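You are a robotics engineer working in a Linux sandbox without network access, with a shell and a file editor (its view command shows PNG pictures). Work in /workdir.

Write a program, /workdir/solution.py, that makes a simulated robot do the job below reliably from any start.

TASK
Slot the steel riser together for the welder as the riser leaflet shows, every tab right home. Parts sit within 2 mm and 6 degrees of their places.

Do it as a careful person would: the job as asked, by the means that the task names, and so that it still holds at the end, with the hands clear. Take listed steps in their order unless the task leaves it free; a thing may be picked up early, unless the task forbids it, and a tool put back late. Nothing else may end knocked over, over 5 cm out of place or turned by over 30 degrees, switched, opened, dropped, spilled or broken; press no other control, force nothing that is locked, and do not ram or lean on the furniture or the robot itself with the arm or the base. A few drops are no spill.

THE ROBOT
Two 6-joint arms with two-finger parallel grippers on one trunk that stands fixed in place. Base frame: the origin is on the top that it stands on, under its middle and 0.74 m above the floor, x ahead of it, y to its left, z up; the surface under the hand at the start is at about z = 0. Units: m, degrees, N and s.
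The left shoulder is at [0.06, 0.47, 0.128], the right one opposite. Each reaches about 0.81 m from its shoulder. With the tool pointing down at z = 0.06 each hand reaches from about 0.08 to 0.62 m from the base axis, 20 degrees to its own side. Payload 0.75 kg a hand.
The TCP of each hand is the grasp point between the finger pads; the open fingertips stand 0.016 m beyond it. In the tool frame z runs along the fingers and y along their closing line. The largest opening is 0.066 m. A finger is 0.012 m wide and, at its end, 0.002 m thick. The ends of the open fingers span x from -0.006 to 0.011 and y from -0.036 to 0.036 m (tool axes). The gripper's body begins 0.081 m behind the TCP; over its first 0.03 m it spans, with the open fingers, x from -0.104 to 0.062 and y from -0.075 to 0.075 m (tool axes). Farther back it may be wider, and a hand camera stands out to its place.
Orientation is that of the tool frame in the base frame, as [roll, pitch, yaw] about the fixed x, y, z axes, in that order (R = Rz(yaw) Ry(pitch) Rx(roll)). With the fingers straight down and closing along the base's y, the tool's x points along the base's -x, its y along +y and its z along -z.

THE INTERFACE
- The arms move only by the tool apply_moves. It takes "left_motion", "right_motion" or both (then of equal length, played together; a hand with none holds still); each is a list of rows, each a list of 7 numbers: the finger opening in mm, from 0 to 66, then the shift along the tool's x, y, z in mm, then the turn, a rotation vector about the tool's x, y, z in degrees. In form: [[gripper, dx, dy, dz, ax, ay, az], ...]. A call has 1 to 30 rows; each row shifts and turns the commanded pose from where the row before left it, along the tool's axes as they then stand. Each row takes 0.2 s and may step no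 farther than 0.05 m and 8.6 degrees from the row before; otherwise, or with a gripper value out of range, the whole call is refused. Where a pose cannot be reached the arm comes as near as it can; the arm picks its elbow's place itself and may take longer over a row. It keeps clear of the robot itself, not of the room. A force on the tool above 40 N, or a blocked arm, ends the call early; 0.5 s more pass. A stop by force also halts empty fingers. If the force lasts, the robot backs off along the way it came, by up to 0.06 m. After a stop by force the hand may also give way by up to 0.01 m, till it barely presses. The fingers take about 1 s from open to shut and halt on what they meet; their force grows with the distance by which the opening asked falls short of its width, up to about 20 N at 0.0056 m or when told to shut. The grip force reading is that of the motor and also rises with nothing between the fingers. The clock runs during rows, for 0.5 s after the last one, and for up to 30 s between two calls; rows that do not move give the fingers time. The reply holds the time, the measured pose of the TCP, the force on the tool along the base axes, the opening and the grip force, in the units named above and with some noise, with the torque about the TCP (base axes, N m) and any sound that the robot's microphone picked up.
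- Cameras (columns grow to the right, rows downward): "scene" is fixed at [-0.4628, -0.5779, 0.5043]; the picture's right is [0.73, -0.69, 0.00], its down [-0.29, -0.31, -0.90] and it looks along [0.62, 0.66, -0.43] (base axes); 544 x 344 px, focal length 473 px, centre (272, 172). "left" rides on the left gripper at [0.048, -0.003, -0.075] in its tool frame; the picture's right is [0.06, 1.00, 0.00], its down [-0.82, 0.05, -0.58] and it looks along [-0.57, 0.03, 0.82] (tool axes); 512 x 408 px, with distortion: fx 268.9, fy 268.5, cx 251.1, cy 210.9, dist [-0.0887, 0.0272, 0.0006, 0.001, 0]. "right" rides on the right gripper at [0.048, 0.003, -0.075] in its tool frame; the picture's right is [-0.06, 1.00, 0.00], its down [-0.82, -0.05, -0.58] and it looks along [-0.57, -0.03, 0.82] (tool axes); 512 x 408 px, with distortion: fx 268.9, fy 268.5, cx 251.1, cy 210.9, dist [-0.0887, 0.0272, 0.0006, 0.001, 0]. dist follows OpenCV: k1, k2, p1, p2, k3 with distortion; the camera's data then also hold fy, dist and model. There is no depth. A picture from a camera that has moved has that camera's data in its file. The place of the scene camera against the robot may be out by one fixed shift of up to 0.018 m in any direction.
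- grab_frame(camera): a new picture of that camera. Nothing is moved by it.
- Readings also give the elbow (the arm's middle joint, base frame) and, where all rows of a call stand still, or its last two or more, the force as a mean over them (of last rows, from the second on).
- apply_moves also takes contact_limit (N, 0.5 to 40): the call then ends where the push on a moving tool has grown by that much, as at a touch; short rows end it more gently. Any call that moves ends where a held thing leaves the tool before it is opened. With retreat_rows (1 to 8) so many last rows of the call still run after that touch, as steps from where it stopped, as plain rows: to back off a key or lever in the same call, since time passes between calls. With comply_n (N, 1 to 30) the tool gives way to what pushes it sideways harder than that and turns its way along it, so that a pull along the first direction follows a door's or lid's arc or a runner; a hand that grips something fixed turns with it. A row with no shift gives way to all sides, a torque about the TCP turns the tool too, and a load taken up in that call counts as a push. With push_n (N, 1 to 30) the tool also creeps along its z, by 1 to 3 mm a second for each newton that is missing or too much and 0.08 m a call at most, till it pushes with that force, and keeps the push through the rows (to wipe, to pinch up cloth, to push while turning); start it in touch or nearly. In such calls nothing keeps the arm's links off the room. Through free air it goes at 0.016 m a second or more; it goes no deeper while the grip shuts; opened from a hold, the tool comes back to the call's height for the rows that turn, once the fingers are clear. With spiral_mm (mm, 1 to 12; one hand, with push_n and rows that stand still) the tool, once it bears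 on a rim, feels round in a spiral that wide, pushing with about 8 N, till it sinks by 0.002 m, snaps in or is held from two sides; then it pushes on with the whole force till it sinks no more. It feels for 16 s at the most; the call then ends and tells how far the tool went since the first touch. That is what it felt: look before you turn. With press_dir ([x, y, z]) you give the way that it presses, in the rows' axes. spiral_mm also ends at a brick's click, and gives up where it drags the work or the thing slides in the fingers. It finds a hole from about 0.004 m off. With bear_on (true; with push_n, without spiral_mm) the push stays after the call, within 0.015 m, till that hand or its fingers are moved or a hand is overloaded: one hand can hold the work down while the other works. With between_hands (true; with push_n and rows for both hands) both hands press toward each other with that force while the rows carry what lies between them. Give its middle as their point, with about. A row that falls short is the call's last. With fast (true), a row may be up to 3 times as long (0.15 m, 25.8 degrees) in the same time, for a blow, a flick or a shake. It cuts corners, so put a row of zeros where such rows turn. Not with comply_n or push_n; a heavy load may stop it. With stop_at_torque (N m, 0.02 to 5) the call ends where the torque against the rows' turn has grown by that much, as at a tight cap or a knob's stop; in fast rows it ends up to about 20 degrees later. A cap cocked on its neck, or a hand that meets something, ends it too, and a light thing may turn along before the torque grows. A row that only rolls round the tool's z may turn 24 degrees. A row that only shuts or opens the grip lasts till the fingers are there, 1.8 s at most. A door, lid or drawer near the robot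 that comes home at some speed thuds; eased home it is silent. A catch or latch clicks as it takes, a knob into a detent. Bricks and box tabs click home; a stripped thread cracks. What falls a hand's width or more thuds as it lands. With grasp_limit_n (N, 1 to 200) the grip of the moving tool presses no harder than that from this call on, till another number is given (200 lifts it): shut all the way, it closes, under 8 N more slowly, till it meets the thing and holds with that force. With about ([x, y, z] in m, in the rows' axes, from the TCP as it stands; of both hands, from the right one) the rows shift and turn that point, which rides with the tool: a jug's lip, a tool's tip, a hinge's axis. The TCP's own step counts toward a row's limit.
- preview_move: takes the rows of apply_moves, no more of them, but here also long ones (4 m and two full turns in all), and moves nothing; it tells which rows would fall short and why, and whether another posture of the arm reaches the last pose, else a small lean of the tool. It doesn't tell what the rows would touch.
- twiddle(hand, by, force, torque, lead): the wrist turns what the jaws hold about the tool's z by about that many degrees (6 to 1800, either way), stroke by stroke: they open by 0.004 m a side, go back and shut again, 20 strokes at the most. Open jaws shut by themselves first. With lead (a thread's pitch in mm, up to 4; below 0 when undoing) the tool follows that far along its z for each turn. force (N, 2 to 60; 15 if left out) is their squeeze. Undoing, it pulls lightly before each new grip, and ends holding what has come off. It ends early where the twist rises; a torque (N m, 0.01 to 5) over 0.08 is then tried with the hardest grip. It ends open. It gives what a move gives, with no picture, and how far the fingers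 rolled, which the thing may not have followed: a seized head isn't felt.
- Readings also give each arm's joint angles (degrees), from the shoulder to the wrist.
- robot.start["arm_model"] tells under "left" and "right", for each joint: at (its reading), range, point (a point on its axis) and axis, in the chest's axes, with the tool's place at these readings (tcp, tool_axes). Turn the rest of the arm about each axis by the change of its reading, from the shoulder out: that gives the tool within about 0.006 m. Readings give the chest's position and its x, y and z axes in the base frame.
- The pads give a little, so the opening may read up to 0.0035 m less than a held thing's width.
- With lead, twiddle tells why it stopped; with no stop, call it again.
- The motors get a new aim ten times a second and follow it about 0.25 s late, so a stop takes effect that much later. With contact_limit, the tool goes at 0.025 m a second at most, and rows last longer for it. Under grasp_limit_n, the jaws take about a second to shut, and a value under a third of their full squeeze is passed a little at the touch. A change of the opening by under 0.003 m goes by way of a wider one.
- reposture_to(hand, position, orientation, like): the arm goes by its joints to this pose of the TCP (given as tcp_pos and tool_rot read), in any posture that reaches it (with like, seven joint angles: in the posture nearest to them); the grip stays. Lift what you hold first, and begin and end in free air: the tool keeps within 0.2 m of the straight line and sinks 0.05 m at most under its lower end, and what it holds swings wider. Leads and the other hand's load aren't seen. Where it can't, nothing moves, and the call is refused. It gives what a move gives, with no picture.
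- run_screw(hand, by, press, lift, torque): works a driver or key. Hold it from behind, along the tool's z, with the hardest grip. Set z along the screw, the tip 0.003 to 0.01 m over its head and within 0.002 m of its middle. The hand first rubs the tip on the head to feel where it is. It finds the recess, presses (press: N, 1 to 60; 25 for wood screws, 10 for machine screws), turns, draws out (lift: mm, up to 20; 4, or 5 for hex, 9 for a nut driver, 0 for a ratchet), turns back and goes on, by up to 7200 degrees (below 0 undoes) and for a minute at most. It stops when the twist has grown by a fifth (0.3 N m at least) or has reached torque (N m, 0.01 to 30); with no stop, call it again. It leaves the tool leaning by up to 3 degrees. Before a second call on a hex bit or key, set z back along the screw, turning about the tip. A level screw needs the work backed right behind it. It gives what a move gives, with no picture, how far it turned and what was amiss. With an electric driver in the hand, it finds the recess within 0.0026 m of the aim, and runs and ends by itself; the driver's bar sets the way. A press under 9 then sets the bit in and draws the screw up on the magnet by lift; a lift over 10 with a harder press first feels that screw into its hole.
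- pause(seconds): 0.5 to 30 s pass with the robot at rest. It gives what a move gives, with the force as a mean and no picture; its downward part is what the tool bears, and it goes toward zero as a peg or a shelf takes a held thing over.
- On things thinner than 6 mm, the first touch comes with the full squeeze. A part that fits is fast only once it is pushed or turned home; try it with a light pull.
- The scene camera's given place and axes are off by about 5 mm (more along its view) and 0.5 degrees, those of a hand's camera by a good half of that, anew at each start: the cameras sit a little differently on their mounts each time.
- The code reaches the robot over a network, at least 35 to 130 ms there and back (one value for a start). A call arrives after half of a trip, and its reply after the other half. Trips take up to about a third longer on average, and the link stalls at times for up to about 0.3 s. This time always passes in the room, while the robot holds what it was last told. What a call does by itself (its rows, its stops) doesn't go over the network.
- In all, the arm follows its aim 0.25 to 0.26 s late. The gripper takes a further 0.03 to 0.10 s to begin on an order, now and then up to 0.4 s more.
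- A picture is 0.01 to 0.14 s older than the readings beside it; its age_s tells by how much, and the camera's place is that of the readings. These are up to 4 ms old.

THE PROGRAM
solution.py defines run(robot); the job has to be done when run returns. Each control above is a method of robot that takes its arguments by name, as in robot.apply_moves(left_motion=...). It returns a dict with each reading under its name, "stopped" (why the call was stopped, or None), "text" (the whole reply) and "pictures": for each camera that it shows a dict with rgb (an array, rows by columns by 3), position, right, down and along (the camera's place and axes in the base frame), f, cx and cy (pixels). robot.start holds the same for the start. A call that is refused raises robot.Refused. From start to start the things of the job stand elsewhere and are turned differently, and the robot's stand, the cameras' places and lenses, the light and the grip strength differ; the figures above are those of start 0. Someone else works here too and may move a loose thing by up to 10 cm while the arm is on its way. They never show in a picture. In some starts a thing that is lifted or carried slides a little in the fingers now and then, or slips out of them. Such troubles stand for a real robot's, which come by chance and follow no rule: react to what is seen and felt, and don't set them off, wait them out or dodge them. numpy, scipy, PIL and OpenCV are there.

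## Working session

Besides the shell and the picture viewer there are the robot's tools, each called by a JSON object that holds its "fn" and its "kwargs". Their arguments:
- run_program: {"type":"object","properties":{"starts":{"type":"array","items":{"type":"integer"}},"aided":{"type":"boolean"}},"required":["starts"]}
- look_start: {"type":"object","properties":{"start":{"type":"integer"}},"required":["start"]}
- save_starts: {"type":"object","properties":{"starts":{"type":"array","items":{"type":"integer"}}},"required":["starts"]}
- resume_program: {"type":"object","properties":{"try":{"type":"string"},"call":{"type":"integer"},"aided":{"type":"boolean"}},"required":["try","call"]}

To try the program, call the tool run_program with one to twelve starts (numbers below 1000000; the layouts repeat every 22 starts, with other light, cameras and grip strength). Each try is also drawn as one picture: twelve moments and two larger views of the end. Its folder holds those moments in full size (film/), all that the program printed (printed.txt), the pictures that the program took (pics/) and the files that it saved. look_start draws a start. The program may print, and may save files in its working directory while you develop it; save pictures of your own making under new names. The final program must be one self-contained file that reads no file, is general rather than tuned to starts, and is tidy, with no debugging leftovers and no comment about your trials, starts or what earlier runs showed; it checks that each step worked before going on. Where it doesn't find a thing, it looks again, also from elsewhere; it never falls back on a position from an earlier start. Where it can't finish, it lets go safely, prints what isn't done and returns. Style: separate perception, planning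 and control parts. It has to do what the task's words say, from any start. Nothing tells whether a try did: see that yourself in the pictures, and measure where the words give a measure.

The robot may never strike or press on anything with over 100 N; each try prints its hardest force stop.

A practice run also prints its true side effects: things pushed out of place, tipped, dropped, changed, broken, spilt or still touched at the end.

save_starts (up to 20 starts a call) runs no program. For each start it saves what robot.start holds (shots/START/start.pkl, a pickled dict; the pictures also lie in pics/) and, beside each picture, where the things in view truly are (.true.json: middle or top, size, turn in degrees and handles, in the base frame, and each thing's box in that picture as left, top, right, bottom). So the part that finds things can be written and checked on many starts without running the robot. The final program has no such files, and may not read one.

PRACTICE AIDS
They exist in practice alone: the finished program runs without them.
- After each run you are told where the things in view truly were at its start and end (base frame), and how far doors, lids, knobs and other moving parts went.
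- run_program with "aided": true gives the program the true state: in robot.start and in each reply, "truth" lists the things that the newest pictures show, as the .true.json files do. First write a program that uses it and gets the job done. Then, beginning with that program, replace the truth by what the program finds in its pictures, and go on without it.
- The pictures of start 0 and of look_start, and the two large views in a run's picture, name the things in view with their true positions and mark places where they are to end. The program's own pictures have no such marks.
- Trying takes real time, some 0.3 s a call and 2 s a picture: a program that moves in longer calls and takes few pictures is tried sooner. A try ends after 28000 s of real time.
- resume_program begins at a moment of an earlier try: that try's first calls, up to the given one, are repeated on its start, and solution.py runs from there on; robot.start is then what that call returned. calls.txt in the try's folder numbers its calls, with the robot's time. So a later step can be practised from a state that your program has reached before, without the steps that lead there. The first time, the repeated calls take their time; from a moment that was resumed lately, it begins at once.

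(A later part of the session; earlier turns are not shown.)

```bash
cd /workdir && cat src/f_bench.py
```

```text
# ======================================================================================
# Perception of the bench: what stands where.
# ======================================================================================

WORK_AREA = np.array([(-90.0, -440.0), (440.0, 440.0)])
ON_LEVEL = spread((8, 8, 1.0), (0.4, 0.4, 5))
STANDING = spread((3, 3, 1.0), (1, 1, 10))
AT_REST = spread((0.5, 0.5, 0.25), (0.7, 0.5, 0.8))
SET_DOWN = spread(2.0, 3.0)
IN_FINGERS = spread((2, 0.3, 2), (0.6, 3, 0.6))
FALLEN = spread(5.0, 8.0)
CAMERA_DOUBT = spread(1.5, 0.3)

TABLE = Body("table")
FIXTURES = Body("robot", Shape(
    rod((0, 0, 0), (0, 0, 38), 49), rod((0, 0, 38), (0, 0, 68), 42), rod((0, 0, 60), (-8, 0, 95), 30), rod((0, 0, 70), (-140, 0, 520), 20),
    *(rod((60, y, 0), (60, y, height), radius) for y in (-470, 470) for height, radius in ((20, 105), (85, 65), (160, 40)))))


class Part(Body):
    """A part of the kit: loose, in a rack, or on the work."""

    def __init__(self, kind, at, base=None):
        super().__init__(kind.name, kind.shape, at)
        self.kind = kind
        self.base = base  # the rack or sole plate that holds it
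        self.seat = None  # the seat in which it was seen to be home

    @property
    def middle(self):
        return apply(self.pose, self.kind.middle)


def set_poses(things, poses):
    for thing, at in zip(things, poses):
        thing.pose = at


def nearest(point, others):
    """Which of some points, seen from above, is so close to this one that both must be the same thing?"""
    distances = [np.linalg.norm((point - other)[:2]) for other in others]
    return int(np.argmin(distances)) if min(distances, default=np.inf) < 18 else None


def spots(step, centre=None, reach=0.0):
    """A grid of places on the bench top: all of the work area, or round a centre."""
    low, high = WORK_AREA if centre is None else (centre[:2] - reach, centre[:2] + reach)
    return np.stack(np.meshgrid(*(np.arange(a, b + step / 2, step) for a, b in zip(low, high)), [0.0]), -1).reshape(-1, 3)


def relief(bodies):
    """A function that tells how high some bodies reach over any points."""
    corner, cell = WORK_AREA[0] - 200, 2.0
    heights = np.zeros(((WORK_AREA[1] + 200 - corner)[::-1] / cell).astype(int), np.float32)
    for corners in sorted((apply(body.pose, hull.corners) for body in bodies for hull in body.shape.hulls), key=lambda c: c[:, 2].max()):
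        cv2.fillConvexPoly(heights, cv2.convexHull(np.round((corners[:, :2] - corner) / cell).astype(np.int32)), float(corners[:, 2].max()))

    def over(points):
        column, row = np.moveaxis(np.clip((points[..., :2] - corner) / cell + 0.5, 0, np.array(heights.shape[::-1]) - 1).astype(int), -1, 0)
        return heights[row, column]

    return over


def sweep(views, shape, places, postures, slack, count, lifts=0.0, apart=None):
    """The likeliest poses of a shape that is set down at any of some places in any of some postures.

    It may be lifted by a height for each posture and place.
    """
    size = np.linalg.norm(np.subtract(*shape.bounds))
    offsets = np.broadcast_to(places + np.multiply.outer(lifts, UP), (len(postures), len(places), 3))
    values, cover = np.zeros(offsets.shape[:2]), np.full(len(places), 0.5)
    for view in views:
        shown = np.flatnonzero(view.shows(places, -size / 4) if size < 100 else view.frames(places, -size / 4))
        cover[shown] += size < 100
        tiles = np.unique(np.floor(places[shown, :2] / max(90, size)), axis=0, return_inverse=True)[1].ravel()
        for members in (shown[tiles == tile] for tile in np.unique(tiles)):
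            centre = places[members].mean(0)
            moves = np.tile(np.eye(4), (len(members), 1, 1))
            for k, posture in enumerate(postures):
                moves[:, :3, 3] = offsets[k, members] - centre
                edges = world_edges(view, [Body("", shape, pose(centre) @ posture)], most=int(np.clip(size / 2, 40, 110)))
                values[k, members] += scores(view, edges, moves, slack)
    values /= np.sqrt(cover)
    best = np.unravel_index(np.argsort(-values, None)[:3000], values.shape)
    poses = np.array(postures)[best[0]]
    poses[:, :3, 3] += offsets[best]
    return best_apart(poses, values[best], box_corners(*np.transpose(shape.bounds)), count, apart or max(size / 4, 24))


def level_doubt(body, sigma):
    """The covariance of a body's twist, given standard deviations along the axes of the bench."""
    return about(pose(rotation=body.pose[:3, :3].T), sigma)


def snap(views, bodies, moves, slack, scenery=(), reluctance=0.0):
    """Move some bodies together by whichever of many moves (world poses) matches the views best."""
    corners = apply(bodies[0].pose, box_corners(*np.transpose(bodies[0].shape.bounds)))
    travel = np.linalg.norm(corners @ moves[:, :3, :3].transpose(0, 2, 1) + moves[:, None, :3, 3] - corners, axis=2).mean(1)
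    values = sum(scores(view, world_edges(view, bodies, scenery), moves, slack) for view in views) - reluctance * travel
    best = moves[np.argmax(values)]
    for body in bodies:
        body.pose = best @ body.pose


def moves_about(frame, *axes):
    return frame @ grid(*axes) @ inv(frame)


def line_up(view, bodies, scenery, reach):
    """Shift a view by up to some mm so that it roughly matches known bodies."""
    centre = pose(bodies[0].pose[:3, 3], view.pose[:3, :3])
    step = np.clip(np.linalg.norm(centre[:3, 3] - view.eye) / 80, 1.5, 3)
    moves = moves_about(centre, (reach, step), (reach, step), (min(reach, 12), 3 * step), 0, 0, (min(reach / 5, 6), step))
    view.pose = inv(moves[scores(view, world_edges(view, bodies, scenery), moves, 5).argmax()]) @ view.pose


def register(view, bodies, scenery, reach):
    """Find a view's pose against known bodies, from up to some mm off."""
    expected = view.pose.copy()
    line_up(view, bodies, scenery, reach)
    return Fit([view], scenery).look(view, bodies).tie(view, spread(reach, reach / 4), expected).solve((8, 5, 3, 2, 2))


class Bench:
    """All that is known to be on the bench."""

    def __init__(self):
        self.sole = self.leaflet = None
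        self.racks, self.parts = {}, []
        self.astray = []  # racks or the work that have been moved
        self.last_seen = None  # where the thing that was lost last had been
        self.searched = False  # whether it has been looked for since

    def bodies(self):
        return [body for body in (self.sole, self.leaflet, *self.racks.values(), *self.parts) if body is not None]

    def group(self, base):
        return [base] + [part for part in self.parts if part.base is base]

    def find_sole(self, view):
        """Look for the sole plate in a view whose pose may be some degrees out."""
        best, turns = (0.45, None), [shift(0, 0, SOLE_TOP) @ turn("z", yaw) for yaw in range(0, 180, 7)]
        believed = view.pose.copy()
        for at in sweep([view], SOLE, spots(9), turns, 8, 5):
            sole, view.pose = Body("sole plate", SOLE, at), believed
            share, count = register(view, [sole], [], 15).agreement()
            if count > 120 and share > best[0]:
                best = share, believed @ inv(view.pose) @ at
        view.pose = believed
        if best[1] is not None:
            self.sole = Body("sole plate", SOLE, shift(*best[1][:2, 3], SOLE_TOP) @ turn("z", heading(best[1])))
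        return self.sole is not None

    def settle_on(self, views, body, scenery=None, sigma=ON_LEVEL):
        """Fit a body that rests on a level; how far the views bear it out, and with how many edges."""
        fit = Fit([body], self.bodies() if scenery is None else scenery).tie(body, level_doubt(body, sigma))
        for view in views:
            fit.look(view, [body])
        return fit.solve((5, 3, 2)).agreement()

    def find_leaflet(self, views):
        for at in sweep(views, LEAFLET, spots(12), [turn("z", yaw) for yaw in range(-150, -25, 5)], 7, 2):
            leaflet = Body("leaflet", LEAFLET, at)
            snap(views, [leaflet], moves_about(at, (12, 3), (9, 3), 0, 0, 0, (6, 1.5)), 3, self.bodies())
            share, count = self.settle_on(views, leaflet)
            if share > 0.55 and count > 90:
                self.leaflet = leaflet
                return

    def locate(self, base, view, views, places, yaws):
        """Look in one view for a rack or the work, with all that it holds, and check it in all views."""
        group, best = self.group(base), (0.56, None)
        loaded = Shape(*(Shape(body.shape, frame=inv(base.pose) @ body.pose) for body in group))
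        scenery = [body for body in self.bodies() if body not in group]
        for at in sweep([view], loaded, places, [shift(0, 0, base.pose[2, 3]) @ turn("z", yaw) for yaw in yaws], 7, 3):
            body = Body(base.name, loaded, at)
            snap([view], [body], moves_about(at, (9, 3), (9, 3), 0, 0, 0, (6, 1.5)), 3)
            if self.settle_on([view], body, scenery)[0] > 0.45:
                share, count = self.settle_on(views, body, scenery)
                if share > best[0] and count > 400:
                    best = share, body.pose @ inv(base.pose)
        for body in group if best[1] is not None else ():
            body.pose = best[1] @ body.pose
        return best[1] is not None

    def find_rack(self, name, views):
        shape, contents = RACKS[name]
        rack, known = Body(name, shape), self.parts
        self.parts = known + [Part(kind, place, rack) for kind, place in contents]
        if any(self.locate(rack, view, views, spots(10), range(0, 360, 8)) for view in views):
            self.racks[name] = rack
        else:
            self.parts = known

    def levels(self, places):
        """The places, each raised to the top of the rack or plate under it."""
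        return places + np.outer(relief([self.sole, *self.racks.values()])(places), UP)

    def guess(self, kind, postures, views, spot):
        """The best fit of a round part near a spot, and how far the views bear it out."""
        views = [view for view in views if view.shows(spot[None], -10)[0]]
        at = sweep(views, kind.shape, self.levels(spots(3, spot, 15)), postures, 3, 1)[0]
        part = Part(kind, at)
        snap(views, [part], moves_about(pose(at[:3, 3]), (3, 1), (3, 1), 0, 0, 0, (10, 10) if len(postures) > 1 else 0), 2)
        share, count = self.settle_on(views, part, sigma=STANDING)
        return share * min(count / 80, 1) - 0.01 * abs(part.pose[2, 3] - at[2, 3]), part

    def find_round_parts(self, views, wanted, places):
        """Look for some loose round parts, standing, lying or upended."""
        known, sites, guesses, things = [part.middle for part in self.parts if part.kind.round or part.seat is None], [], [], []
        for kind in dict.fromkeys(wanted):
            for at in sweep(views, kind.shape, self.levels(places), kind.postures(0), 3, 7):
                if nearest(at[:3, 3], known + sites) is None:
                    sites.append(at[:3, 3])
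        for site in sites:
            here = [self.guess(kind, kind.postures(0), views, site) for kind in ROUND_KINDS]
            if 0.3 < max(share for share, _ in here) < 0.65:
                here += [self.guess(kind, kind.postures(roll), views, site) for kind in ROUND_KINDS for roll in kind.rolls]
            guesses += [(share, part) for share, part in here if share > 0.53 and nearest(part.middle, known) is None]
        for share, part in sorted(guesses, key=lambda guess: -guess[0]):
            k = nearest(part.middle, [middle for middle, _, _ in things])
            if k is None:
                things.append((part.middle, share, {part.kind: (share, part)}))
            elif share > things[k][1] - 0.06:
                things[k][2].setdefault(part.kind, (share, part))
        table = np.array([[fits.get(kind, (0,))[0] for kind in wanted] for _, _, fits in things]).reshape(len(things), len(wanted))
        self.parts += [things[i][2][wanted[j]][1] for i, j in zip(*linear_sum_assignment(table, maximize=True)) if table[i, j]]

    def find_fallen(self, kind, views, starts):
        """Fit a part from each of some poses, and keep the fit that explains most."""
        best = 0.0, None
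        for at in starts:
            part = Part(kind, at)
            snap(views, [part], moves_about(pose(part.middle), (6, 2), (6, 2), (4, 4), 0, 0, (6, 3)), 3, self.bodies())
            share, count = self.settle_on(views, part, sigma=FALLEN)
            merit = np.mean([scores(view, world_edges(view, [part], self.bodies()), np.eye(4)[None], 2)[0] for view in views])
            if share > 0.55 and count > 80 and merit > best[0]:
                best = merit, part
        if best[1] is not None:
            self.parts.append(best[1])

    def tumbles(self, kind, views, places):
        """The likeliest poses of a flat part that lies or leans on whatever is at some places."""
        postures, heights = [at for roll in kind.rolls for at in kind.postures(roll, 9)], relief(self.bodies())
        feet = [apply(at, kind.skin[thinned(np.arange(len(kind.skin)), 120)]) for at in postures]
        lifts = np.array([np.maximum(heights(places[:, None] + points) - points[:, 2], 0).max(1) for points in feet])
        return sweep(views, kind.shape, places, postures, 6, 10, lifts, 14)

    def take_stock(self, views, centre=None):
        """Look in some views, near a centre or all over the bench, for whatever is missing or has gone astray."""
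        for base in list(self.astray):
            if any(self.locate(base, view, views, spots(10, centre, 130), range(0, 360, 8)) for view in views):
                self.astray.remove(base)
        for name in [name for name in RACKS if name not in self.racks]:
            self.find_rack(name, views)
        if self.leaflet is None:
            self.find_leaflet(views)
        for view in views:
            view.discount(self.bodies(), self.bodies())
            for body in filter(None, (FIXTURES, self.leaflet)):
                view.blank(body.shape, body.pose)
        if any(kind.round for kind in self.missing()):
            self.find_round_parts(views, [kind for kind in self.missing() if kind.round], spots(3, centre, 130))
        for kind in self.missing() if len(self.racks) == len(RACKS) else ():
            slots = [rack.pose @ slot for rack, slot in self.empty_slots(kind)] + [self.sole.pose @ seat for seat in self.empty_seats(kind)]
            self.find_fallen(kind, views, slots + ([] if kind.round else self.tumbles(kind, views, spots(6, centre, 110))))
        for part in self.parts:
            if part.base is None and self.over(part, self.sole):
                part.base = self.sole
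                part.seat = next((seat for seat in self.empty_seats(part.kind) if self.is_home(part, self.sole, seat)), None)

    def lose(self, body):
        """Take note that a thing is not where it was thought to be."""
        self.last_seen, self.searched = apply(body.pose, np.mean(body.shape.bounds, 0)), False
        if body in self.parts:
            self.parts.remove(body)
        elif body not in self.astray:
            self.astray.append(body)

    def missing(self):
        """The kinds of the parts that have not been found."""
        return [kind for kind in LEAFLET_ORDER for _ in kind.seats[sum(part.kind is kind for part in self.parts):]]

    def complete(self):
        return self.leaflet is not None and not self.astray and not self.missing()

    def examine(self, views, base, part, pads=None, hints=()):
        """Refit a rack, the work or a lone part with all that it holds, and the views of it.

        If pads is given (their frame, in the part's), the part is in the fingers of the hand that took the first view.
        With hints, it has just been let go near one of these poses. Gives how far the views bear out the base and the part.
        """
        loose = part if pads is not None or hints else None
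        group, scenery = [body for body in self.group(base) if body is not loose], [FIXTURES, *self.bodies()]
        believed = [view.pose for view in views]
        for view in views:
            line_up(view, group, scenery, 6)
        if loose is None:
            fit = self.refit(views, believed, group)
            return fit.agreement()[0], fit.agreement(body=part)[0]
        things, outcomes = [*views, *group, loose], []
        start = [thing.pose for thing in things[1:-1]]
        for eye, at in self.hunches(views, believed[0], loose, pads, hints):
            set_poses(things, [eye, *start, at])
            fit = self.refit(views, believed, group, loose, pads)
            borne_out = [[share * min(count / 25, 1) for share, count in (fit.agreement(view, body) for view in views)] for body in (base, loose)]
            share, count = fit.agreement(body=loose)
            merit = np.mean(borne_out[1]) + sum(fit.agreement(view)[0] for view in views) / 2 + share / 2
            merit -= 0.015 * gap(views[0].pose, believed[0])[0] + 0.02 * len(outcomes)
            outcomes.append((merit, (max(borne_out[0]), share * min(count / 25, 1)), [thing.pose for thing in things]))
        _, shares, poses = max(outcomes, key=lambda outcome: outcome[0])
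        set_poses(things, poses)
        return shares

    def hunches(self, views, believed, loose, pads, hints):
        """Pairs of poses of the first camera and the loose part from which a fit is worth starting, likeliest first."""
        scenery, eye, at = [FIXTURES, *self.bodies()], views[0].pose, loose.pose

        def snapped(start, frame, *moves):
            part = Part(loose.kind, start)
            snap(views[-1:], [part], moves_about(start @ frame, *moves), 2, [body for body in scenery if body is not loose], 0.002)
            return part.pose

        if pads is None:
            pairs = [(eye, guess) for guess in (at, *hints, snapped(at, np.eye(4), (3, 1), (3, 1), (9, 1), 0, (9, 3), 0))]
        else:
            carried = snapped(at, np.eye(4), (5, 1), (5, 1), (7, 1), 0, 0, 0)
            pairs = [(believed, at), (eye, eye @ inv(believed) @ at), (carried @ inv(at) @ believed, carried)]
            pairs += [(believed, guess) for guess in (*hints, snapped(at, pads, (8, 1), 0, (12, 1), 0, (30, 2), 0))]
        corners, chosen = box_corners(*np.transpose(loose.shape.bounds)), []
        for pair in pairs:
            if all(max(np.linalg.norm(apply(a, corners) - apply(b, corners), axis=1).max() for a, b in zip(pair, other)) > 1.5 for other in chosen):
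                chosen.append(pair)
        return chosen

    def refit(self, views, believed, group, loose=None, pads=None):
        base, shown = group[0], group + [loose] * (loose is not None)
        fit = Fit([*views, *shown], [FIXTURES, *self.bodies()])
        fit.tie(base, level_doubt(base, STANDING if isinstance(base, Part) else spread((2, 2, 0.5), (0.15, 0.15, 1))))
        for part in group[1:]:
            fit.tie(part, AT_REST, to=base)
        for view, at in zip(views, believed):
            fit.look(view, shown).tie(view, CAMERA_DOUBT, at)
        if pads is not None:
            fit.tie(loose, about(pads, IN_FINGERS), to=views[0])
        elif loose is not None:
            fit.tie(loose, SET_DOWN, to=base)
        return fit.solve()

    def amiss(self, views):
        """The parts of the work that some views plainly show to be gone or not home."""
        self.examine(views, self.sole, self.sole)
        found = []
        for part in self.group(self.sole)[1:]:
            trial = Part(part.kind, part.pose)
            share, count = self.settle_on(views, trial, [body for body in self.bodies() if body is not part], spread((0.5, 0.5, 2), 1))
            if count > 60 and (share < 0.35 or self.off_seat(trial, self.sole, part.seat)[1] > 2.5):
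                found.append(part)
        return found

    def next_kind(self):
        return next((kind for kind in LEAFLET_ORDER if self.empty_seats(kind)), None)

    def spare(self, kind):
        return [part for part in self.parts if part.kind is kind and part.seat is None]

    def empty_seats(self, kind):
        return [seat for seat in kind.seats if not any(part.seat is seat for part in self.parts)]

    def empty_slots(self, kind):
        """The free places for a kind in the racks."""
        slots = [(rack, slot) for name, rack in self.racks.items() for one, slot in RACKS[name][1] if one is kind]
        taken = [part.pose[:3, 3] for part in self.parts if part.base is not None or part.pose[2, 3] < 25]
        return [(rack, slot) for rack, slot in slots if nearest((rack.pose @ slot)[:3, 3], taken) is None]

    @staticmethod
    def over(part, base):
        low, high = base.shape.bounds
        return bool(np.all(np.abs(apply(inv(base.pose), part.middle) - (low + high) / 2)[:2] < (high - low)[:2] / 2))

    def place_of(self, kind, base, seat):
        """Where a seat is, leaning toward the parts that locate it as they truly sit."""
        below = [part for part in self.parts if part.kind is kind.rests_on and part.seat is not None and part.base is base]
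        if not below:
            return base.pose @ seat
        poses = [inv(self.sole.pose) @ part.pose for part in below]
        x, y = np.mean([at[:2, 3] - part.seat[:2, 3] for at, part in zip(poses, below)], axis=0)
        yaw = 0 if kind.round else np.mean([wrap(heading(at) - heading(part.seat), 180) for at, part in zip(poses, below)])
        return self.sole.pose @ shift(0.75 * x, 0.75 * y) @ turn("z", 0.75 * yaw) @ seat

    @staticmethod
    def off_seat(part, base, seat):
        """How far a part is from a seat: sideways and upward (mm), and in angle (degrees)."""
        off = inv(base.pose @ seat) @ part.pose
        angle = lean(off) if part.kind.round else min(gap(off, turn("z", yaw))[1] for yaw in part.kind.turns)
        return np.hypot(off[0, 3], off[1, 3]), off[2, 3], angle

    def is_home(self, part, base, seat):
        aside, above, angle = self.off_seat(part, base, seat)
        return aside < (2.5 if base is self.sole else 6) and abs(above) < 1.9 and angle < 4.5
```

```bash
cd /workdir && cat src/g_planning.py
```

```text
# ======================================================================================
# Planning: hand poses and ways between them that keep clear of everything.
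# ======================================================================================

DOWN = turn("y", 180)


def hand_pose(position, yaw=0.0, pitch=0.0):
    """A tool pose with the fingers down. At yaw 0 its camera looks ahead; negative pitch lifts its gaze."""
    return pose(position) @ turn("z", yaw) @ turn("y", pitch) @ DOWN


def aimed(arm, target, yaw, pitch, distance, below=12.0):
    """A tool pose whose camera has a target at a distance, so many degrees to the clear side of its axis."""
    tool, seat = hand_pose((0, 0, 0), yaw, pitch), arm.model.seat
    spot = seat[:3, 3] + distance * (turn("y", below) @ seat)[:3, 2]
    return pose(target - apply(tool, spot)) @ tool


@dataclasses.dataclass
class Grasp:
    tool: np.ndarray  # in the part's frame
    width: float  # of the part between the pads
    opening: float  # of the fingers as they come and go
    price: float

    def stand_off(self, kind):
        """How far back the hand has to be for its fingertips to be short of the part."""
        x, _, z = apply(inv(self.tool), kind.skin).T
        return FINGERTIP - z[np.abs(x - PAD_MIDDLE) < 20].min()


def grasps(kind, tilts):
    """The usual grasps, tilted about the closing line. The fingers stop short of what the part rests on."""
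    opening = min(kind.width + (12 if kind.width > 10 else 10), OPEN)
    for (x, z), tilt, spin in itertools.product(kind.grips, tilts, kind.spins):
        room = kind.depth if abs(tilt) < 90 else kind.height - z - 1.5
        depth = kind.depth if abs(tilt) == 90 else (room - PAD_HALF_WIDTH * np.sin(abs(tilt) * DEG)) / abs(np.cos(tilt * DEG))
        tool = shift(x, 0, z) @ turn("z", spin) @ turn("y", tilt) @ DOWN @ shift(-PAD_MIDDLE, 0, depth - FINGERTIP)
        yield Grasp(tool, kind.width, opening, abs(tilt) / 4 + np.hypot(*np.subtract((x, z), kind.grips[0])) / 2)


def edge_grasps(kind):
    """Grasps by two edges of a plate that has fallen over. The fingers' lowest corners stop short of its lower face."""
    z, width, opening = kind.edges
    for side, tilt, spin in itertools.product((1, -1), (90, 50, 40), kind.spins):
        corner = shift(0, 0, z) @ turn("z", 90 + spin) @ shift(-2.3 * side) @ turn("y", side * tilt)
        yield Grasp(corner @ shift(side * PAD_HALF_WIDTH * (tilt < 90)) @ DOWN @ shift(-PAD_MIDDLE, 0, -FINGERTIP), width, opening, 12.0)


def cheapest(plans):
    return min(filter(None, plans), key=lambda plan: plan.price, default=None)


@dataclasses.dataclass
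class Transfer:
    """How one part gets to one seat."""

    price: float
    arm: object
    part: Part
    base: Body  # the sole plate, a rack or the table
    seat: np.ndarray  # in the frame of the base
    grasp: Grasp
    spin: float  # the turn about its axis with which the part is reckoned to lie
    turn: float  # the turn about its axis with which it goes into the seat


class Planner:
    """Judges poses and routes by their clearance from what is on the bench and from the other arm."""

    CRUISE = 150.0
    LOOK_BACK = 65.0
    MARGINS = (26.0, 12.0)

    def __init__(self, bench, arms):
        self.bench, self.arms = bench, arms
        self.setbacks = []  # the arms and joint readings with which something went wrong

    def other(self, arm):
        return next(one for one in self.arms if one is not arm)

    @staticmethod
    def arm_body(arm, q, opening):
        tool, points, _ = arm.layout(q)
        return Body(arm.side, Shape(*whole_hand(round(opening)).hulls, rod(*apply(inv(tool), points[[2, 4]]), 40)), tool, halo=10.0)

    def obstacles(self, arm, but=(), other_at=None):
        other = self.other(arm)
        arm_poses = [other.q] if other_at is None else other_at
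        bodies = [FIXTURES, *self.bench.bodies(), *(self.arm_body(other, q, other.gape) for q in arm_poses)]
        return [body for body in bodies if body not in but and body is not arm.held]

    @staticmethod
    def clearance(arm, q, obstacles, opening=None, enough=15.0):
        """The least distance, up to what is enough, from hand and forearm to obstacles and table.

        The hand is taken as it is, with its load, unless an opening is given for it.
        """
        tool, joints, _ = arm.layout(q)
        points = hand_skin(round(arm.gape if opening is None else opening))
        if arm.held is not None and opening is None:
            points = np.concatenate([points, apply(arm.grip, arm.held.kind.skin)])
        points = np.concatenate([apply(tool, points), np.linspace(joints[2], joints[4], 8)])
        radii = np.append(np.zeros(len(points) - 8), np.full(8, 40.0))
        least = min(enough, 3 * points[:, 2].min())
        for body in obstacles:
            local = apply(inv(body.pose), points)
            low, high = body.shape.bounds
            reach = radii[:, None] + body.halo + least
            near = np.all((local > low - reach) & (local < high + reach), axis=1)
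            for hull in body.shape.hulls if near.any() else ():
                least = min(least, (hull.distances(local[near]) - radii[near]).min() - body.halo)
        return least

    @staticmethod
    def line(arm, q, end):
        """Joint readings along the straight line from where q puts the tool to another pose."""
        start, joints = arm.layout(q)[0], []
        distance, angle = gap(start, end)
        count = int(max(distance / 28, angle / 7)) + 1
        for share in np.arange(1, count + 1) / count:
            q = arm.joints_for(blend(start, end, share), q)
            if q is None:
                return None
            joints.append(q)
        return joints

    @staticmethod
    def swing(arm, q, end, pace):
        """Joint readings evenly between two postures."""
        ways = [arm.layout(q + share * (end - q))[0] for share in np.linspace(0, 1, 7)]
        distance, angle = np.sum([gap(a, b) for a, b in zip(ways, ways[1:])], axis=0)
        count = int(max(distance / pace, angle / 7.6)) + 1
        return [q + (end - q) * (k + 1) / count for k in range(count)]

    def route(self, arm, goal, other_at=None):
        """Joint readings from the arm's place to a goal: direct, or up, across and down; None if there is no way."""
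        end, start = arm.joints_for(goal), arm.tool
        if end is None:
            return None
        obstacles = self.obstacles(arm, other_at=other_at)
        ends = [(at, self.clearance(arm, q, obstacles, enough=self.MARGINS[0])) for at, q in ((start, arm.q), (goal, end))]
        if ends[1][1] < 0:
            return None
        hang = 0 if arm.held is None else arm.held.kind.height
        hub = hand_pose((190, arm.sign * 230, 220), -90 * arm.sign)
        ways = [([], None, [])]
        for height, middle in itertools.product(self.CRUISE + hang + np.array([-40, 0, 60]), (None, hub)):
            ways.append(([shift(0, 0, max(height - start[2, 3], 0)) @ start], middle, [shift(0, 0, max(height - goal[2, 3], 0)) @ goal]))

        @functools.cache
        def joints_of(k):
            return self.way(arm, *ways[k], end, goal)

        def roomy(q, margin):
            """Only near its ends may a route keep less than the margin."""
            tool = arm.layout(q)[0]
            needed = min(margin, *(room + margin / 120 * max(gap(tool, at)[0] - 25, 0) for at, room in ends))
            return self.clearance(arm, q, obstacles, enough=margin) >= needed - 2

        for margin, k in itertools.product(self.MARGINS, range(len(ways))):
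            if joints_of(k) and all(roomy(q, margin) for q in joints_of(k)[:-1]):
                return joints_of(k)
        return None

    def way(self, arm, up, middle, down, end, goal):
        """Joint readings straight up, across and straight down, with a short rest at the corners."""
        pace = 45.0 if arm.held is None else 32.0
        joints = self.line(arm, arm.q, up[0]) if up else []
        over = arm.joints_for(down[0]) if down else end
        if joints is None or over is None:
            return None
        stops, joints = [over], joints + joints[-1:]
        if middle is not None:
            at_hub = arm.joints_for(middle)
            stops = [np.append(at_hub[:5], q[5]) for q in (arm.q, over)] + stops
        for stop in stops:
            joints += self.swing(arm, joints[-1] if joints else arm.q, stop, pace)
        descent = self.line(arm, over, goal) if down else []
        return None if descent is None else joints + [over] * len(down) + descent

    def hands(self, arm, tools, opening):
        """The room that an arm takes in some poses."""
        return [self.arm_body(arm, q, opening) for q in map(arm.joints_for, tools) if q is not None]

    def keeps_off(self, arm, q, bodies, margin):
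        return q is not None and self.clearance(arm, q, bodies, enough=margin) >= margin

    def bad_luck(self, arm, q):
        return sum(one is arm and then is not None and np.abs(q - then).max() < 18 * DEG for one, then in self.setbacks)

    def stances(self, arm, kind, at, grasp, obstacles):
        """The turns with which the hand can be on a part in some pose: price, turn and joint readings of each."""
        found = []
        for yaw in kind.turns:
            tool = at @ turn("z", yaw) @ grasp.tool
            q = arm.joints_for(tool) if tool[2, 2] < -0.45 and abs(tool[2, 1]) < (0.13 if kind.round else 0.8) else None
            away = [] if q is None else [arm.joints_for(far, q) for far in (tool @ shift(0, 0, -self.LOOK_BACK), shift(0, 0, 45) @ tool)]
            if q is None or any(one is None for one in away):
                continue
            room = [self.clearance(arm, one, obstacles, grasp.opening, 10) for one in (q, *away)]
            if room[0] > 0.5 and min(room[1:]) > 4:
                stretch = np.linalg.norm(np.subtract(*arm.layout(q)[1][[1, 4]]))
                near_limit = np.maximum(12 - np.minimum(q - arm.chain.limits[:, 0], arm.chain.limits[:, 1] - q) / DEG, 0).sum()
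                price = 30 - sum(room) + max(stretch - 480, 0) / 25 + near_limit / 3 + abs(q[5]) / DEG / 60
                found.append((price + 15 * self.bad_luck(arm, q), yaw, q))
        return found

    def holds(self, part, at=None, steep=(-48, 48, -60, 60)):
        """The ways to hold a part as it is, or once it has been put down in some pose.

        Each is an arm, a grasp, and a function that gives the stances from which the part is taken.
        """
        for arm in self.arms:
            if arm.held is part and at is None:
                return [(arm, dataclasses.replace(arm.grasp, tool=inv(arm.grip), price=0.0), lambda: [(0.0, 0, None)])]
        kind, at = part.kind, part.pose if at is None else at
        choice = [*grasps(kind, (0, -20, 20) + steep * kind.round), *(edge_grasps(kind) if kind.edges and lean(at) > 20 else ())]
        return [(arm, grasp, functools.cache(functools.partial(self.stances, arm, kind, at, grasp, self.obstacles(arm, [part], []))))
                for grasp, arm in itertools.product(choice, self.arms)]

    def transfer(self, part, base, seat, holds=None):
        """The easiest way to bring a part to a seat with one grasp, or None."""
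        kind, best = part.kind, Transfer(np.inf, None, part, base, seat, None, 0, 0)
        for arm, grasp, picks in holds or self.holds(part):
            if best.price < 2 * grasp.price or not picks():
                continue
            places = self.stances(arm, kind, self.bench.place_of(kind, base, seat), grasp, self.obstacles(arm, [part], []))
            options = [(first + second + grasp.price + (0 if start is None else abs(end[5] - start[5]) / DEG / 90), spin, yaw, start, end)
                       for (first, spin, start), (second, yaw, end) in itertools.product(picks(), places)]
            for price, spin, yaw, *postures in sorted(options, key=lambda option: option[0]):
                if price < best.price:
                    price += sum(arm.cramp(q, grasp.opening) for q in postures if q is not None)
                    best = Transfer(price, arm, part, base, seat, grasp, spin, yaw) if price < best.price else best
        return best if best.arm else None

    def next_step(self, kind):
        """What to do next with a kind's parts: bring one to its seat, or else to where it can be gripped afresh."""
        spare, seats = self.bench.spare(kind), self.bench.empty_seats(kind)
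        for arm in self.arms:
            if arm.held is not None:
                onward = [self.transfer(arm.held, self.bench.sole, seat) for seat in seats if arm.held in spare and arm.fumbles < 2]
                return cheapest(onward) or (self.shunt(arm.held) if arm.fumbles < 4 else None) or self.lay_aside(arm.held)
        parts = [part for part in spare if part.base is self.bench.sole] or spare
        table = [[self.transfer(part, self.bench.sole, seat) for seat in seats] for part in parts]
        prices = np.array([[1e3 if plan is None else plan.price for plan in row] for row in table]).reshape(len(parts), len(seats))
        return cheapest(table[i][j] for i, j in zip(*linear_sum_assignment(prices))) or next(filter(None, map(self.shunt, parts)), None)

    def free_spots(self, part):
        """Places on the table with room for a part, roomiest and handiest first."""
        places = np.array([(x, side * y, 0.0) for x in range(-20, 260, 15) for y in range(110, 380, 15) for side in (-1, 1)])
        others = [body for body in (FIXTURES, *self.bench.bodies()) if body is not part]
        room = np.min([hull.distances(apply(inv(body.pose), places + 3 * UP)) for body in others for hull in body.shape.hulls], axis=0)
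        room -= np.linalg.norm(np.subtract(*part.shape.bounds)) / 2
        merit = np.minimum(room, 35) + np.minimum(places[:, 0], 20) / 2 - np.abs(np.abs(places[:, 1]) - 200) / 8
        poses = np.array([pose(place) for place in places[room > 8]]).reshape(-1, 4, 4)
        return best_apart(poses, merit[room > 8], np.zeros((1, 3)), 4, 70)

    def to_rack(self, part, holds=None):
        return cheapest(self.transfer(part, rack, slot, holds) for rack, slot in self.bench.empty_slots(part.kind))

    def shunt(self, part):
        """A transfer to a rack, or to a free spot on the table from which the part can go on, or None."""
        kind, holds = part.kind, self.holds(part, steep=(-48, 48, -90, 90, -135, 135))
        plans = [self.to_rack(part, holds)]
        postures = kind.postures(0, 45) * (not kind.edges) + kind.postures(90, 40) + kind.postures(-90, 40) * (len(kind.turns) == 1)
        for spot in self.free_spots(part):
            for at in [] if any(plans) else [spot @ posture for posture in postures]:
                first, then = self.transfer(part, TABLE, at, holds), self.holds(part, at)
                second = first and (self.transfer(part, self.bench.sole, self.bench.empty_seats(kind)[0], then) or self.to_rack(part, then))
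                plans.append(second and dataclasses.replace(first, price=first.price + second.price))
        return cheapest(plans)

    def lay_aside(self, part):
        """A transfer that puts a held part down on the table just as it is held, or None."""
        resting = part.kind.at_rest(part.pose)
        return cheapest(self.transfer(part, TABLE, spot @ turn("z", yaw) @ resting) for spot in self.free_spots(part) for yaw in range(0, 360, 60))

    def hover_height(self, arm, tool, least=20):
        """How far above a pose the hand with its load is clear of everything."""
        obstacles, reached = self.obstacles(arm, other_at=[]), 0
        for height in range(20, 120, 5):
            q = arm.joints_for(shift(0, 0, height) @ tool)
            reached = reached if q is None else height
            if q is not None and height >= least and self.clearance(arm, q, obstacles) > 11:
                break
        return reached

    def posts(self, plan, margin):
        """Poses from which the other hand can watch a part go in, keeping a margin from the first; best first."""
        arm, watcher, kind = plan.arm, self.other(plan.arm), plan.part.kind
        seated = self.bench.place_of(kind, plan.base, plan.seat) @ turn("z", plan.turn)
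        part = Part(kind, shift(0, 0, kind.gates[-1] + 3) @ seated)
        tool, grasp = part.pose @ plan.grasp.tool, plan.grasp
        stations = [shift(0, 0, height) @ seated @ grasp.tool for height in (0, 45, 90)] + [seated @ grasp.tool @ shift(0, 0, -self.LOOK_BACK)]
        hands = self.hands(arm, stations, grasp.opening)
        things = self.obstacles(watcher, [plan.part], [])
        feet = adjoint_points(box_corners(*np.transpose(kind.shape.bounds))[::2])

        def knowledge(eye, at, screens):
            view = eye.lens.imagined(at @ eye.model.seat)
            for screen in screens:
                view.screen_off(*screen)
            base = adjoint(inv(part.pose) @ plan.base.pose)
            of_part, of_base = (Sighting(view, body, [*things, part]).foreseen_doubt() for body in (part, plan.base))
            return np.linalg.inv(of_part + base @ of_base @ base.T)

        own, found = knowledge(arm, tool, [(fingers(grasp.width), tool)]), []
        for yaw, pitch, distance in itertools.product(range(0, 360, 15), (-12, -28, -44), (185, 210, 240, 275, 315)):
            post = aimed(watcher, apply(part.pose, (0, 0, kind.height / 4)), yaw, pitch, distance, 9)
            q = watcher.joints_for(post)
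            if self.keeps_off(watcher, q, hands, margin) and self.keeps_off(watcher, q, things, 20):
                doubt = np.linalg.inv(own + knowledge(watcher, post, [(fingers(OPEN), post), (whole_hand(grasp.width), tool)]))
                found.append((np.einsum("nij,jk,nik", feet, doubt, feet) * (1 + 2 * self.bad_luck(watcher, q)), post))
        return [post for _, post in sorted(found, key=lambda pair: pair[0])]
```

```bash
cd /workdir && cat src/h_control.py
```

```text
# ======================================================================================
# Control: the two arms.
# ======================================================================================


class Trouble(Exception):
    """A step did not work."""


class Astray(Trouble):
    """A thing is not where it was thought to be."""

    def __init__(self, body):
        super().__init__(f"the {body.name} is not where it was")
        self.body = body


class Impasse(Exception):
    """The job cannot go on."""


class Link:
    """The robot and its newest readings."""

    def __init__(self, robot):
        self.robot, self.reading = robot, robot.start
        self.arms = [Arm(self, side) for side in ("left", "right")]

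    def ask(self, control, **arguments):
        try:
            return getattr(self.robot, control)(**arguments)
        except self.robot.Refused as refusal:
            raise Trouble(f"the robot refused a call: {refusal}") from refusal

    def act(self, control, **arguments):
        self.reading = self.ask(control, **arguments)
        for arm in self.arms:
            arm.read()
            if self.reading["stopped"]:
                arm.start_afresh()
        return self.reading


class Arm:
    """One arm. Poses given to it and by it are true ones; its model turns them into motor terms."""

    # Friction gives each joint a dead band: it moves only once its aim leads it by about this much.
    DEAD_BAND = np.array([0.16, 0.75, 0.42, 0.18, 0.2, 0.2]) * DEG
    # The least error for which a joint's aim is taken across its dead band.
    WORTH_TURNING = np.array([0.04, 0.12, 0.18, 0.3, 0.25, 0.4]) * DEG
    # The usual middle of the dead band, which the arm's weight shifts.
    SAG = np.array([0, -0.5, -0.2, 0, 0, 0]) * DEG
    GAIN = 0.85

    def __init__(self, link, side):
        self.link, self.side, self.sign = link, side, 1 if side == "left" else -1
        self.motion = f"{side}_motion"
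        start = link.reading
        self.chain = Chain(start["arm_model"][side], np.array(start["chest position"]) * 1000)
        self.lens = View(start["pictures"][side])
        self.model = ArmModel(self.chain, inv(self.read_pose()) @ self.lens.pose)
        self.q = self.chain.at.copy()
        self.aim = self.q.copy()
        self.band = self.DEAD_BAND.copy()
        self.way = np.zeros(6)  # the way in which each joint last moved
        self.lead = np.zeros(6)  # how far its aim led it then
        self.unstrained = None  # band, way and lead from before the hand began to press on something
        self.opening = OPEN
        self.held, self.grasp, self.grip = None, None, None  # a part, how it was taken, and its pose in the tool frame
        self.fumbles = 0  # steps that have failed with this part in the fingers
        self.drift = np.eye(4)
        self.cramps = {}

    def value(self, name):
        return self.link.reading[f"{self.side}_{name}"]

    def read_pose(self):
        return pose(np.array(self.value("tcp_pos")) * 1000, Rotation.from_euler("xyz", self.value("tool_rot"), degrees=True).as_matrix())

    def read(self):
        """Joint angles from both the joint and the tool readings, which are rounded differently."""
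        q = np.array(self.value("joint angles"))[self.chain.moving] * DEG
        tool, J = self.chain.jacobian(q)
        weight = 1 / spread(0.08, 0.04)
        rows = np.vstack([J * weight[:, None], np.eye(6) / (0.05 * DEG)])
        self.q = q + np.linalg.lstsq(rows, np.append(to_twist(inv(tool) @ self.read_pose()) * weight, np.zeros(6)), rcond=None)[0]
        if self.held is not None:
            self.held.pose = self.tool @ self.grip

    @property
    def width(self):
        return self.value("width") * 1000

    @property
    def gape(self):
        return self.opening if self.held is None else self.grasp.width

    @property
    def bias(self):
        """How far each joint's aim is from its reading in the middle of its dead band."""
        return self.lead - self.way * self.band

    @property
    def tip(self):
        """The point, in the tool frame, that has to be in the right place."""
        return np.array([PAD_MIDDLE, 0, FINGERTIP]) if self.held is None else self.grip[:3, 3]

    @property
    def load(self):
        return 0.0 if self.held is None else self.held.kind.mass

    @property
    def tool(self):
        return self.drift @ self.model.tool(self.q, self.load)

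    def layout(self, q):
        """The true tool pose, joint places and joint axes at some readings."""
        tool, points, axes = self.chain.layout(q + self.model.bend(q, self.load))
        return self.drift @ pose(self.model.errors[12:15]) @ tool, points, axes

    def joints_for(self, tool, seed=None):
        return self.model.reading_for(inv(self.drift) @ tool, seed, self.load)

    def cramp(self, q, opening):
        """A price for a posture near the arm's own foot, by how much nearer the robot would still let it go."""
        tool, key = self.chain.forward(q), (opening, *np.round(q / DEG))
        to_foot = (self.chain.points[0] - tool[:3, 3]) * (1, 1, 0)
        if np.linalg.norm(to_foot) < 250 and key not in self.cramps:
            if self.held is None and self.opening != opening:
                self.set_fingers(opening)
            ends = [self.chain.inverse(pose(spare * (unit(to_foot) - 0.7 * UP)) @ tool, q) for spare in (0, 3, 6, 9, 12)]
            ends = list(itertools.takewhile(lambda end: end is not None, ends))
            rows = self.rows_through([*np.linspace(self.aim, q, 9)[1:-1], *ends], 100)
            short = re.search(r"fall short: row ([\d, ]*\d)", self.link.ask("preview_move", **{self.motion: rows})["text"])
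            first = min([int(row) - 8 for row in short[1].split(",") if int(row) >= 8] + [len(ends)]) if short else len(ends)
            self.cramps[key] = (np.inf, 45, 22, 9, 3, 0)[first]
        return self.cramps.get(key, 0)

    def rows_through(self, aims, stride=1):
        rows, last = [], self.chain.forward(self.aim)
        for command in map(self.chain.forward, aims):
            distance, angle = gap(last, command)
            count = int(max(distance / 49, angle / 8.4) / stride) + 1
            for part in [blend(last, command, (k + 1) / count) for k in range(count)]:
                twist = to_twist(inv(last) @ part)
                rows.append([float(v) for v in (self.opening, *twist[:3], *(twist[3:] / DEG))])
                last = part
        return rows

    def send(self, aims, gently=False):
        """Give the motors some aims (joint angles) in turn; whether the robot took all of them as they were.

        Gentle moves are steadier, and yield to a hard push.
        """
        rows = self.rows_through(aims)
        options = {"comply_n": 30} if gently and all(np.abs(row[1:4]).max() > 0.05 for row in rows) else {}
        for first in range(0, len(rows), 30):
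            reply = self.link.act("apply_moves", **{self.motion: rows[first:first + 30]}, **options)
            if reply["stopped"] or "out of reach" in reply["text"]:
                self.start_afresh()
                if reply["stopped"] or gap(*map(self.chain.forward, (self.q + self.bias, aims[-1])))[0] > 15:
                    raise Trouble(f"the {self.side} arm was stopped: {reply['stopped'] or 'out of reach'}")
                return False
        self.aim = aims[-1]
        if any(arm.let_slip() for arm in self.link.arms):
            raise Trouble("a part has left the fingers")
        return True

    def start_afresh(self):
        """After a call that ended early, the robot counts rows from where the arm has got to."""
        self.aim, self.way, self.lead = self.q.copy(), np.zeros(6), self.SAG
        self.unstrained = None

    def let_slip(self):
        return self.held is not None and self.width < 2.5

    def follow(self, joints, gently=False):
        """Go along some joint readings, with each joint's aim leading it by its dead band.

        The robot's sum of the rows may wander from ours, so half of any unusual bias is put down to that.
        """
        wander = (self.bias - self.SAG) / 2
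        self.aim, self.lead = self.aim - wander, self.lead - wander
        aims, way, bias = [], self.way, self.bias
        for last, q in zip([self.q, *joints], joints):
            way = np.where(np.abs(q - last) > 2 * self.WORTH_TURNING, np.sign(q - last), way)
            aims.append(q + bias + way * self.band)
        if self.send(aims, gently):
            self.way, self.lead = way, self.aim - self.q

    def nudge(self, tool):
        """One small step toward a pose, learning about the dead bands from how it goes."""
        if gap(self.tool, tool)[1] < 0.6:
            tool = pose(apply(tool, self.tip) - self.tool[:3, :3] @ self.tip, self.tool[:3, :3])
        goal = self.joints_for(tool, self.q)
        if goal is None:
            raise Trouble(f"the {self.side} arm cannot reach far enough")
        error, before = goal - self.q, self.q
        wanted = np.sign(error) * (np.abs(error) > self.WORTH_TURNING)
        lead = np.where((wanted == 0) & (self.way != 0), self.aim - self.q, self.lead + 0.9 * (wanted - self.way) * self.band)
        if not self.send([self.q + self.GAIN * error + lead], True):
            return
        lead, slid = self.aim - self.q, (self.q - before) * np.sign(error) > np.clip(np.abs(error) / 3, 0.03 * DEG, 0.1 * DEG)
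        band = np.clip((self.lead - lead) * self.way / 2, 0.4 * self.DEAD_BAND, 1.7 * self.DEAD_BAND)
        turned = wanted * self.way < 0
        self.band = np.where(turned & (slid | (band > 0.9 * self.band)), (self.band + band * np.where(slid, 1, 1.3)) / 2, self.band)
        onward = (np.sign(error) * self.way >= 0) & ((lead - self.lead) * np.sign(error) > 0)
        fresh = slid & ((wanted != 0) | (np.sign(error) == self.way)) | onward
        self.way, self.lead = np.where(fresh, np.sign(error), self.way), np.where(fresh, lead, self.lead)

    def miss(self, tool):
        """How far the tip is from where a pose would have it: sideways and upward (mm), and in angle (degrees)."""
        x, y, z = apply(self.tool, self.tip) - apply(tool, self.tip)
        return np.hypot(x, y), z, gap(self.tool, tool)[1]

    def creep(self, tool, step, tolerance=None):
        """Go straight to a pose in steps, correcting by the readings."""
        start = self.tool
        count = max(round(np.linalg.norm(apply(start, self.tip) - apply(tool, self.tip)) / step), 1)
        for k in range(1, count + 1):
            self.nudge(pose((1 - k / count) * (apply(start, self.tip) - apply(tool, self.tip))) @ tool)
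        for _ in range(5 if tolerance else 0):
            aside, above, angle = self.miss(tool)
            if max(aside, abs(above) / 1.5, angle / 1.2) > tolerance:
                self.nudge(tool)

    def sink(self, tool, step=3.0, patience=9.0):
        """Go down to a pose in steps, steering sideways, unless something holds the hand up by so many mm."""
        lost = 0.0
        while self.miss(tool)[1] > step / 3 and lost < patience:
            if lost < 1.5:
                self.unstrained = self.band, self.way, self.lead
            above = self.miss(tool)[1]
            drop = min(step, max(above, 2.0))
            self.nudge(shift(0, 0, above - drop) @ tool)
            lost = max(lost + self.GAIN * drop - (above - self.miss(tool)[1]), 0.0)
        if lost < 3:
            self.unstrained = None

    def ease(self):
        """Stop pressing on what has held the hand up."""
        if self.unstrained is not None:
            (self.band, self.way, self.lead), self.unstrained = self.unstrained, None
            self.send([self.q + self.bias], True)

    def feel(self):
        """Press the held part down lightly, and feel round for the hole that it has missed."""
        down = (-UP @ self.tool[:3, :3]).tolist()
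        self.link.act("apply_moves", **{self.motion: [[0.0] * 7] * 3}, push_n=6, spiral_mm=4, press_dir=down)
        self.start_afresh()

    def set_fingers(self, opening):
        self.opening = opening
        self.send([self.aim] * 2)

    def take(self, part, grasp):
        """Shut the fingers on a part, which the pads then centre and square up."""
        tool = self.tool
        self.set_fingers(0.0)
        if not -4 < self.width - grasp.width < 2:
            self.set_fingers(grasp.opening)
            raise Astray(part)
        off = to_twist(inv(tool @ PADS) @ part.pose @ grasp.tool @ PADS) * (1, 0, 1, 0, 1, 0)
        self.held, self.grasp, self.grip = part, grasp, PADS @ from_twist(off) @ inv(grasp.tool @ PADS)
        self.fumbles, part.base = 0, None

    def release(self):
        self.held = None
        self.set_fingers(self.grasp.opening)

    def picture(self):
        """A view from the hand's camera, with the fingers of both hands screened off."""
        view = View(self.link.ask("grab_frame", camera=self.side)["pictures"][self.side])
        view.pose = self.tool @ self.model.seat
        for arm in self.link.arms:
            shape = (fingers if arm is self else whole_hand)(round(max(arm.width, 0)))
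            view.screen_off(shape, arm.tool)
            view.blank(shape, arm.tool)
        return view

    def seen_from(self, view):
        """Take a fitted view from the hand's camera as the truth about the hand, and about what it holds."""
        self.drift = view.pose @ inv(self.model.camera(self.q, self.load)[0])
        if self.held is not None:
            self.grip = inv(self.tool) @ self.held.pose
```

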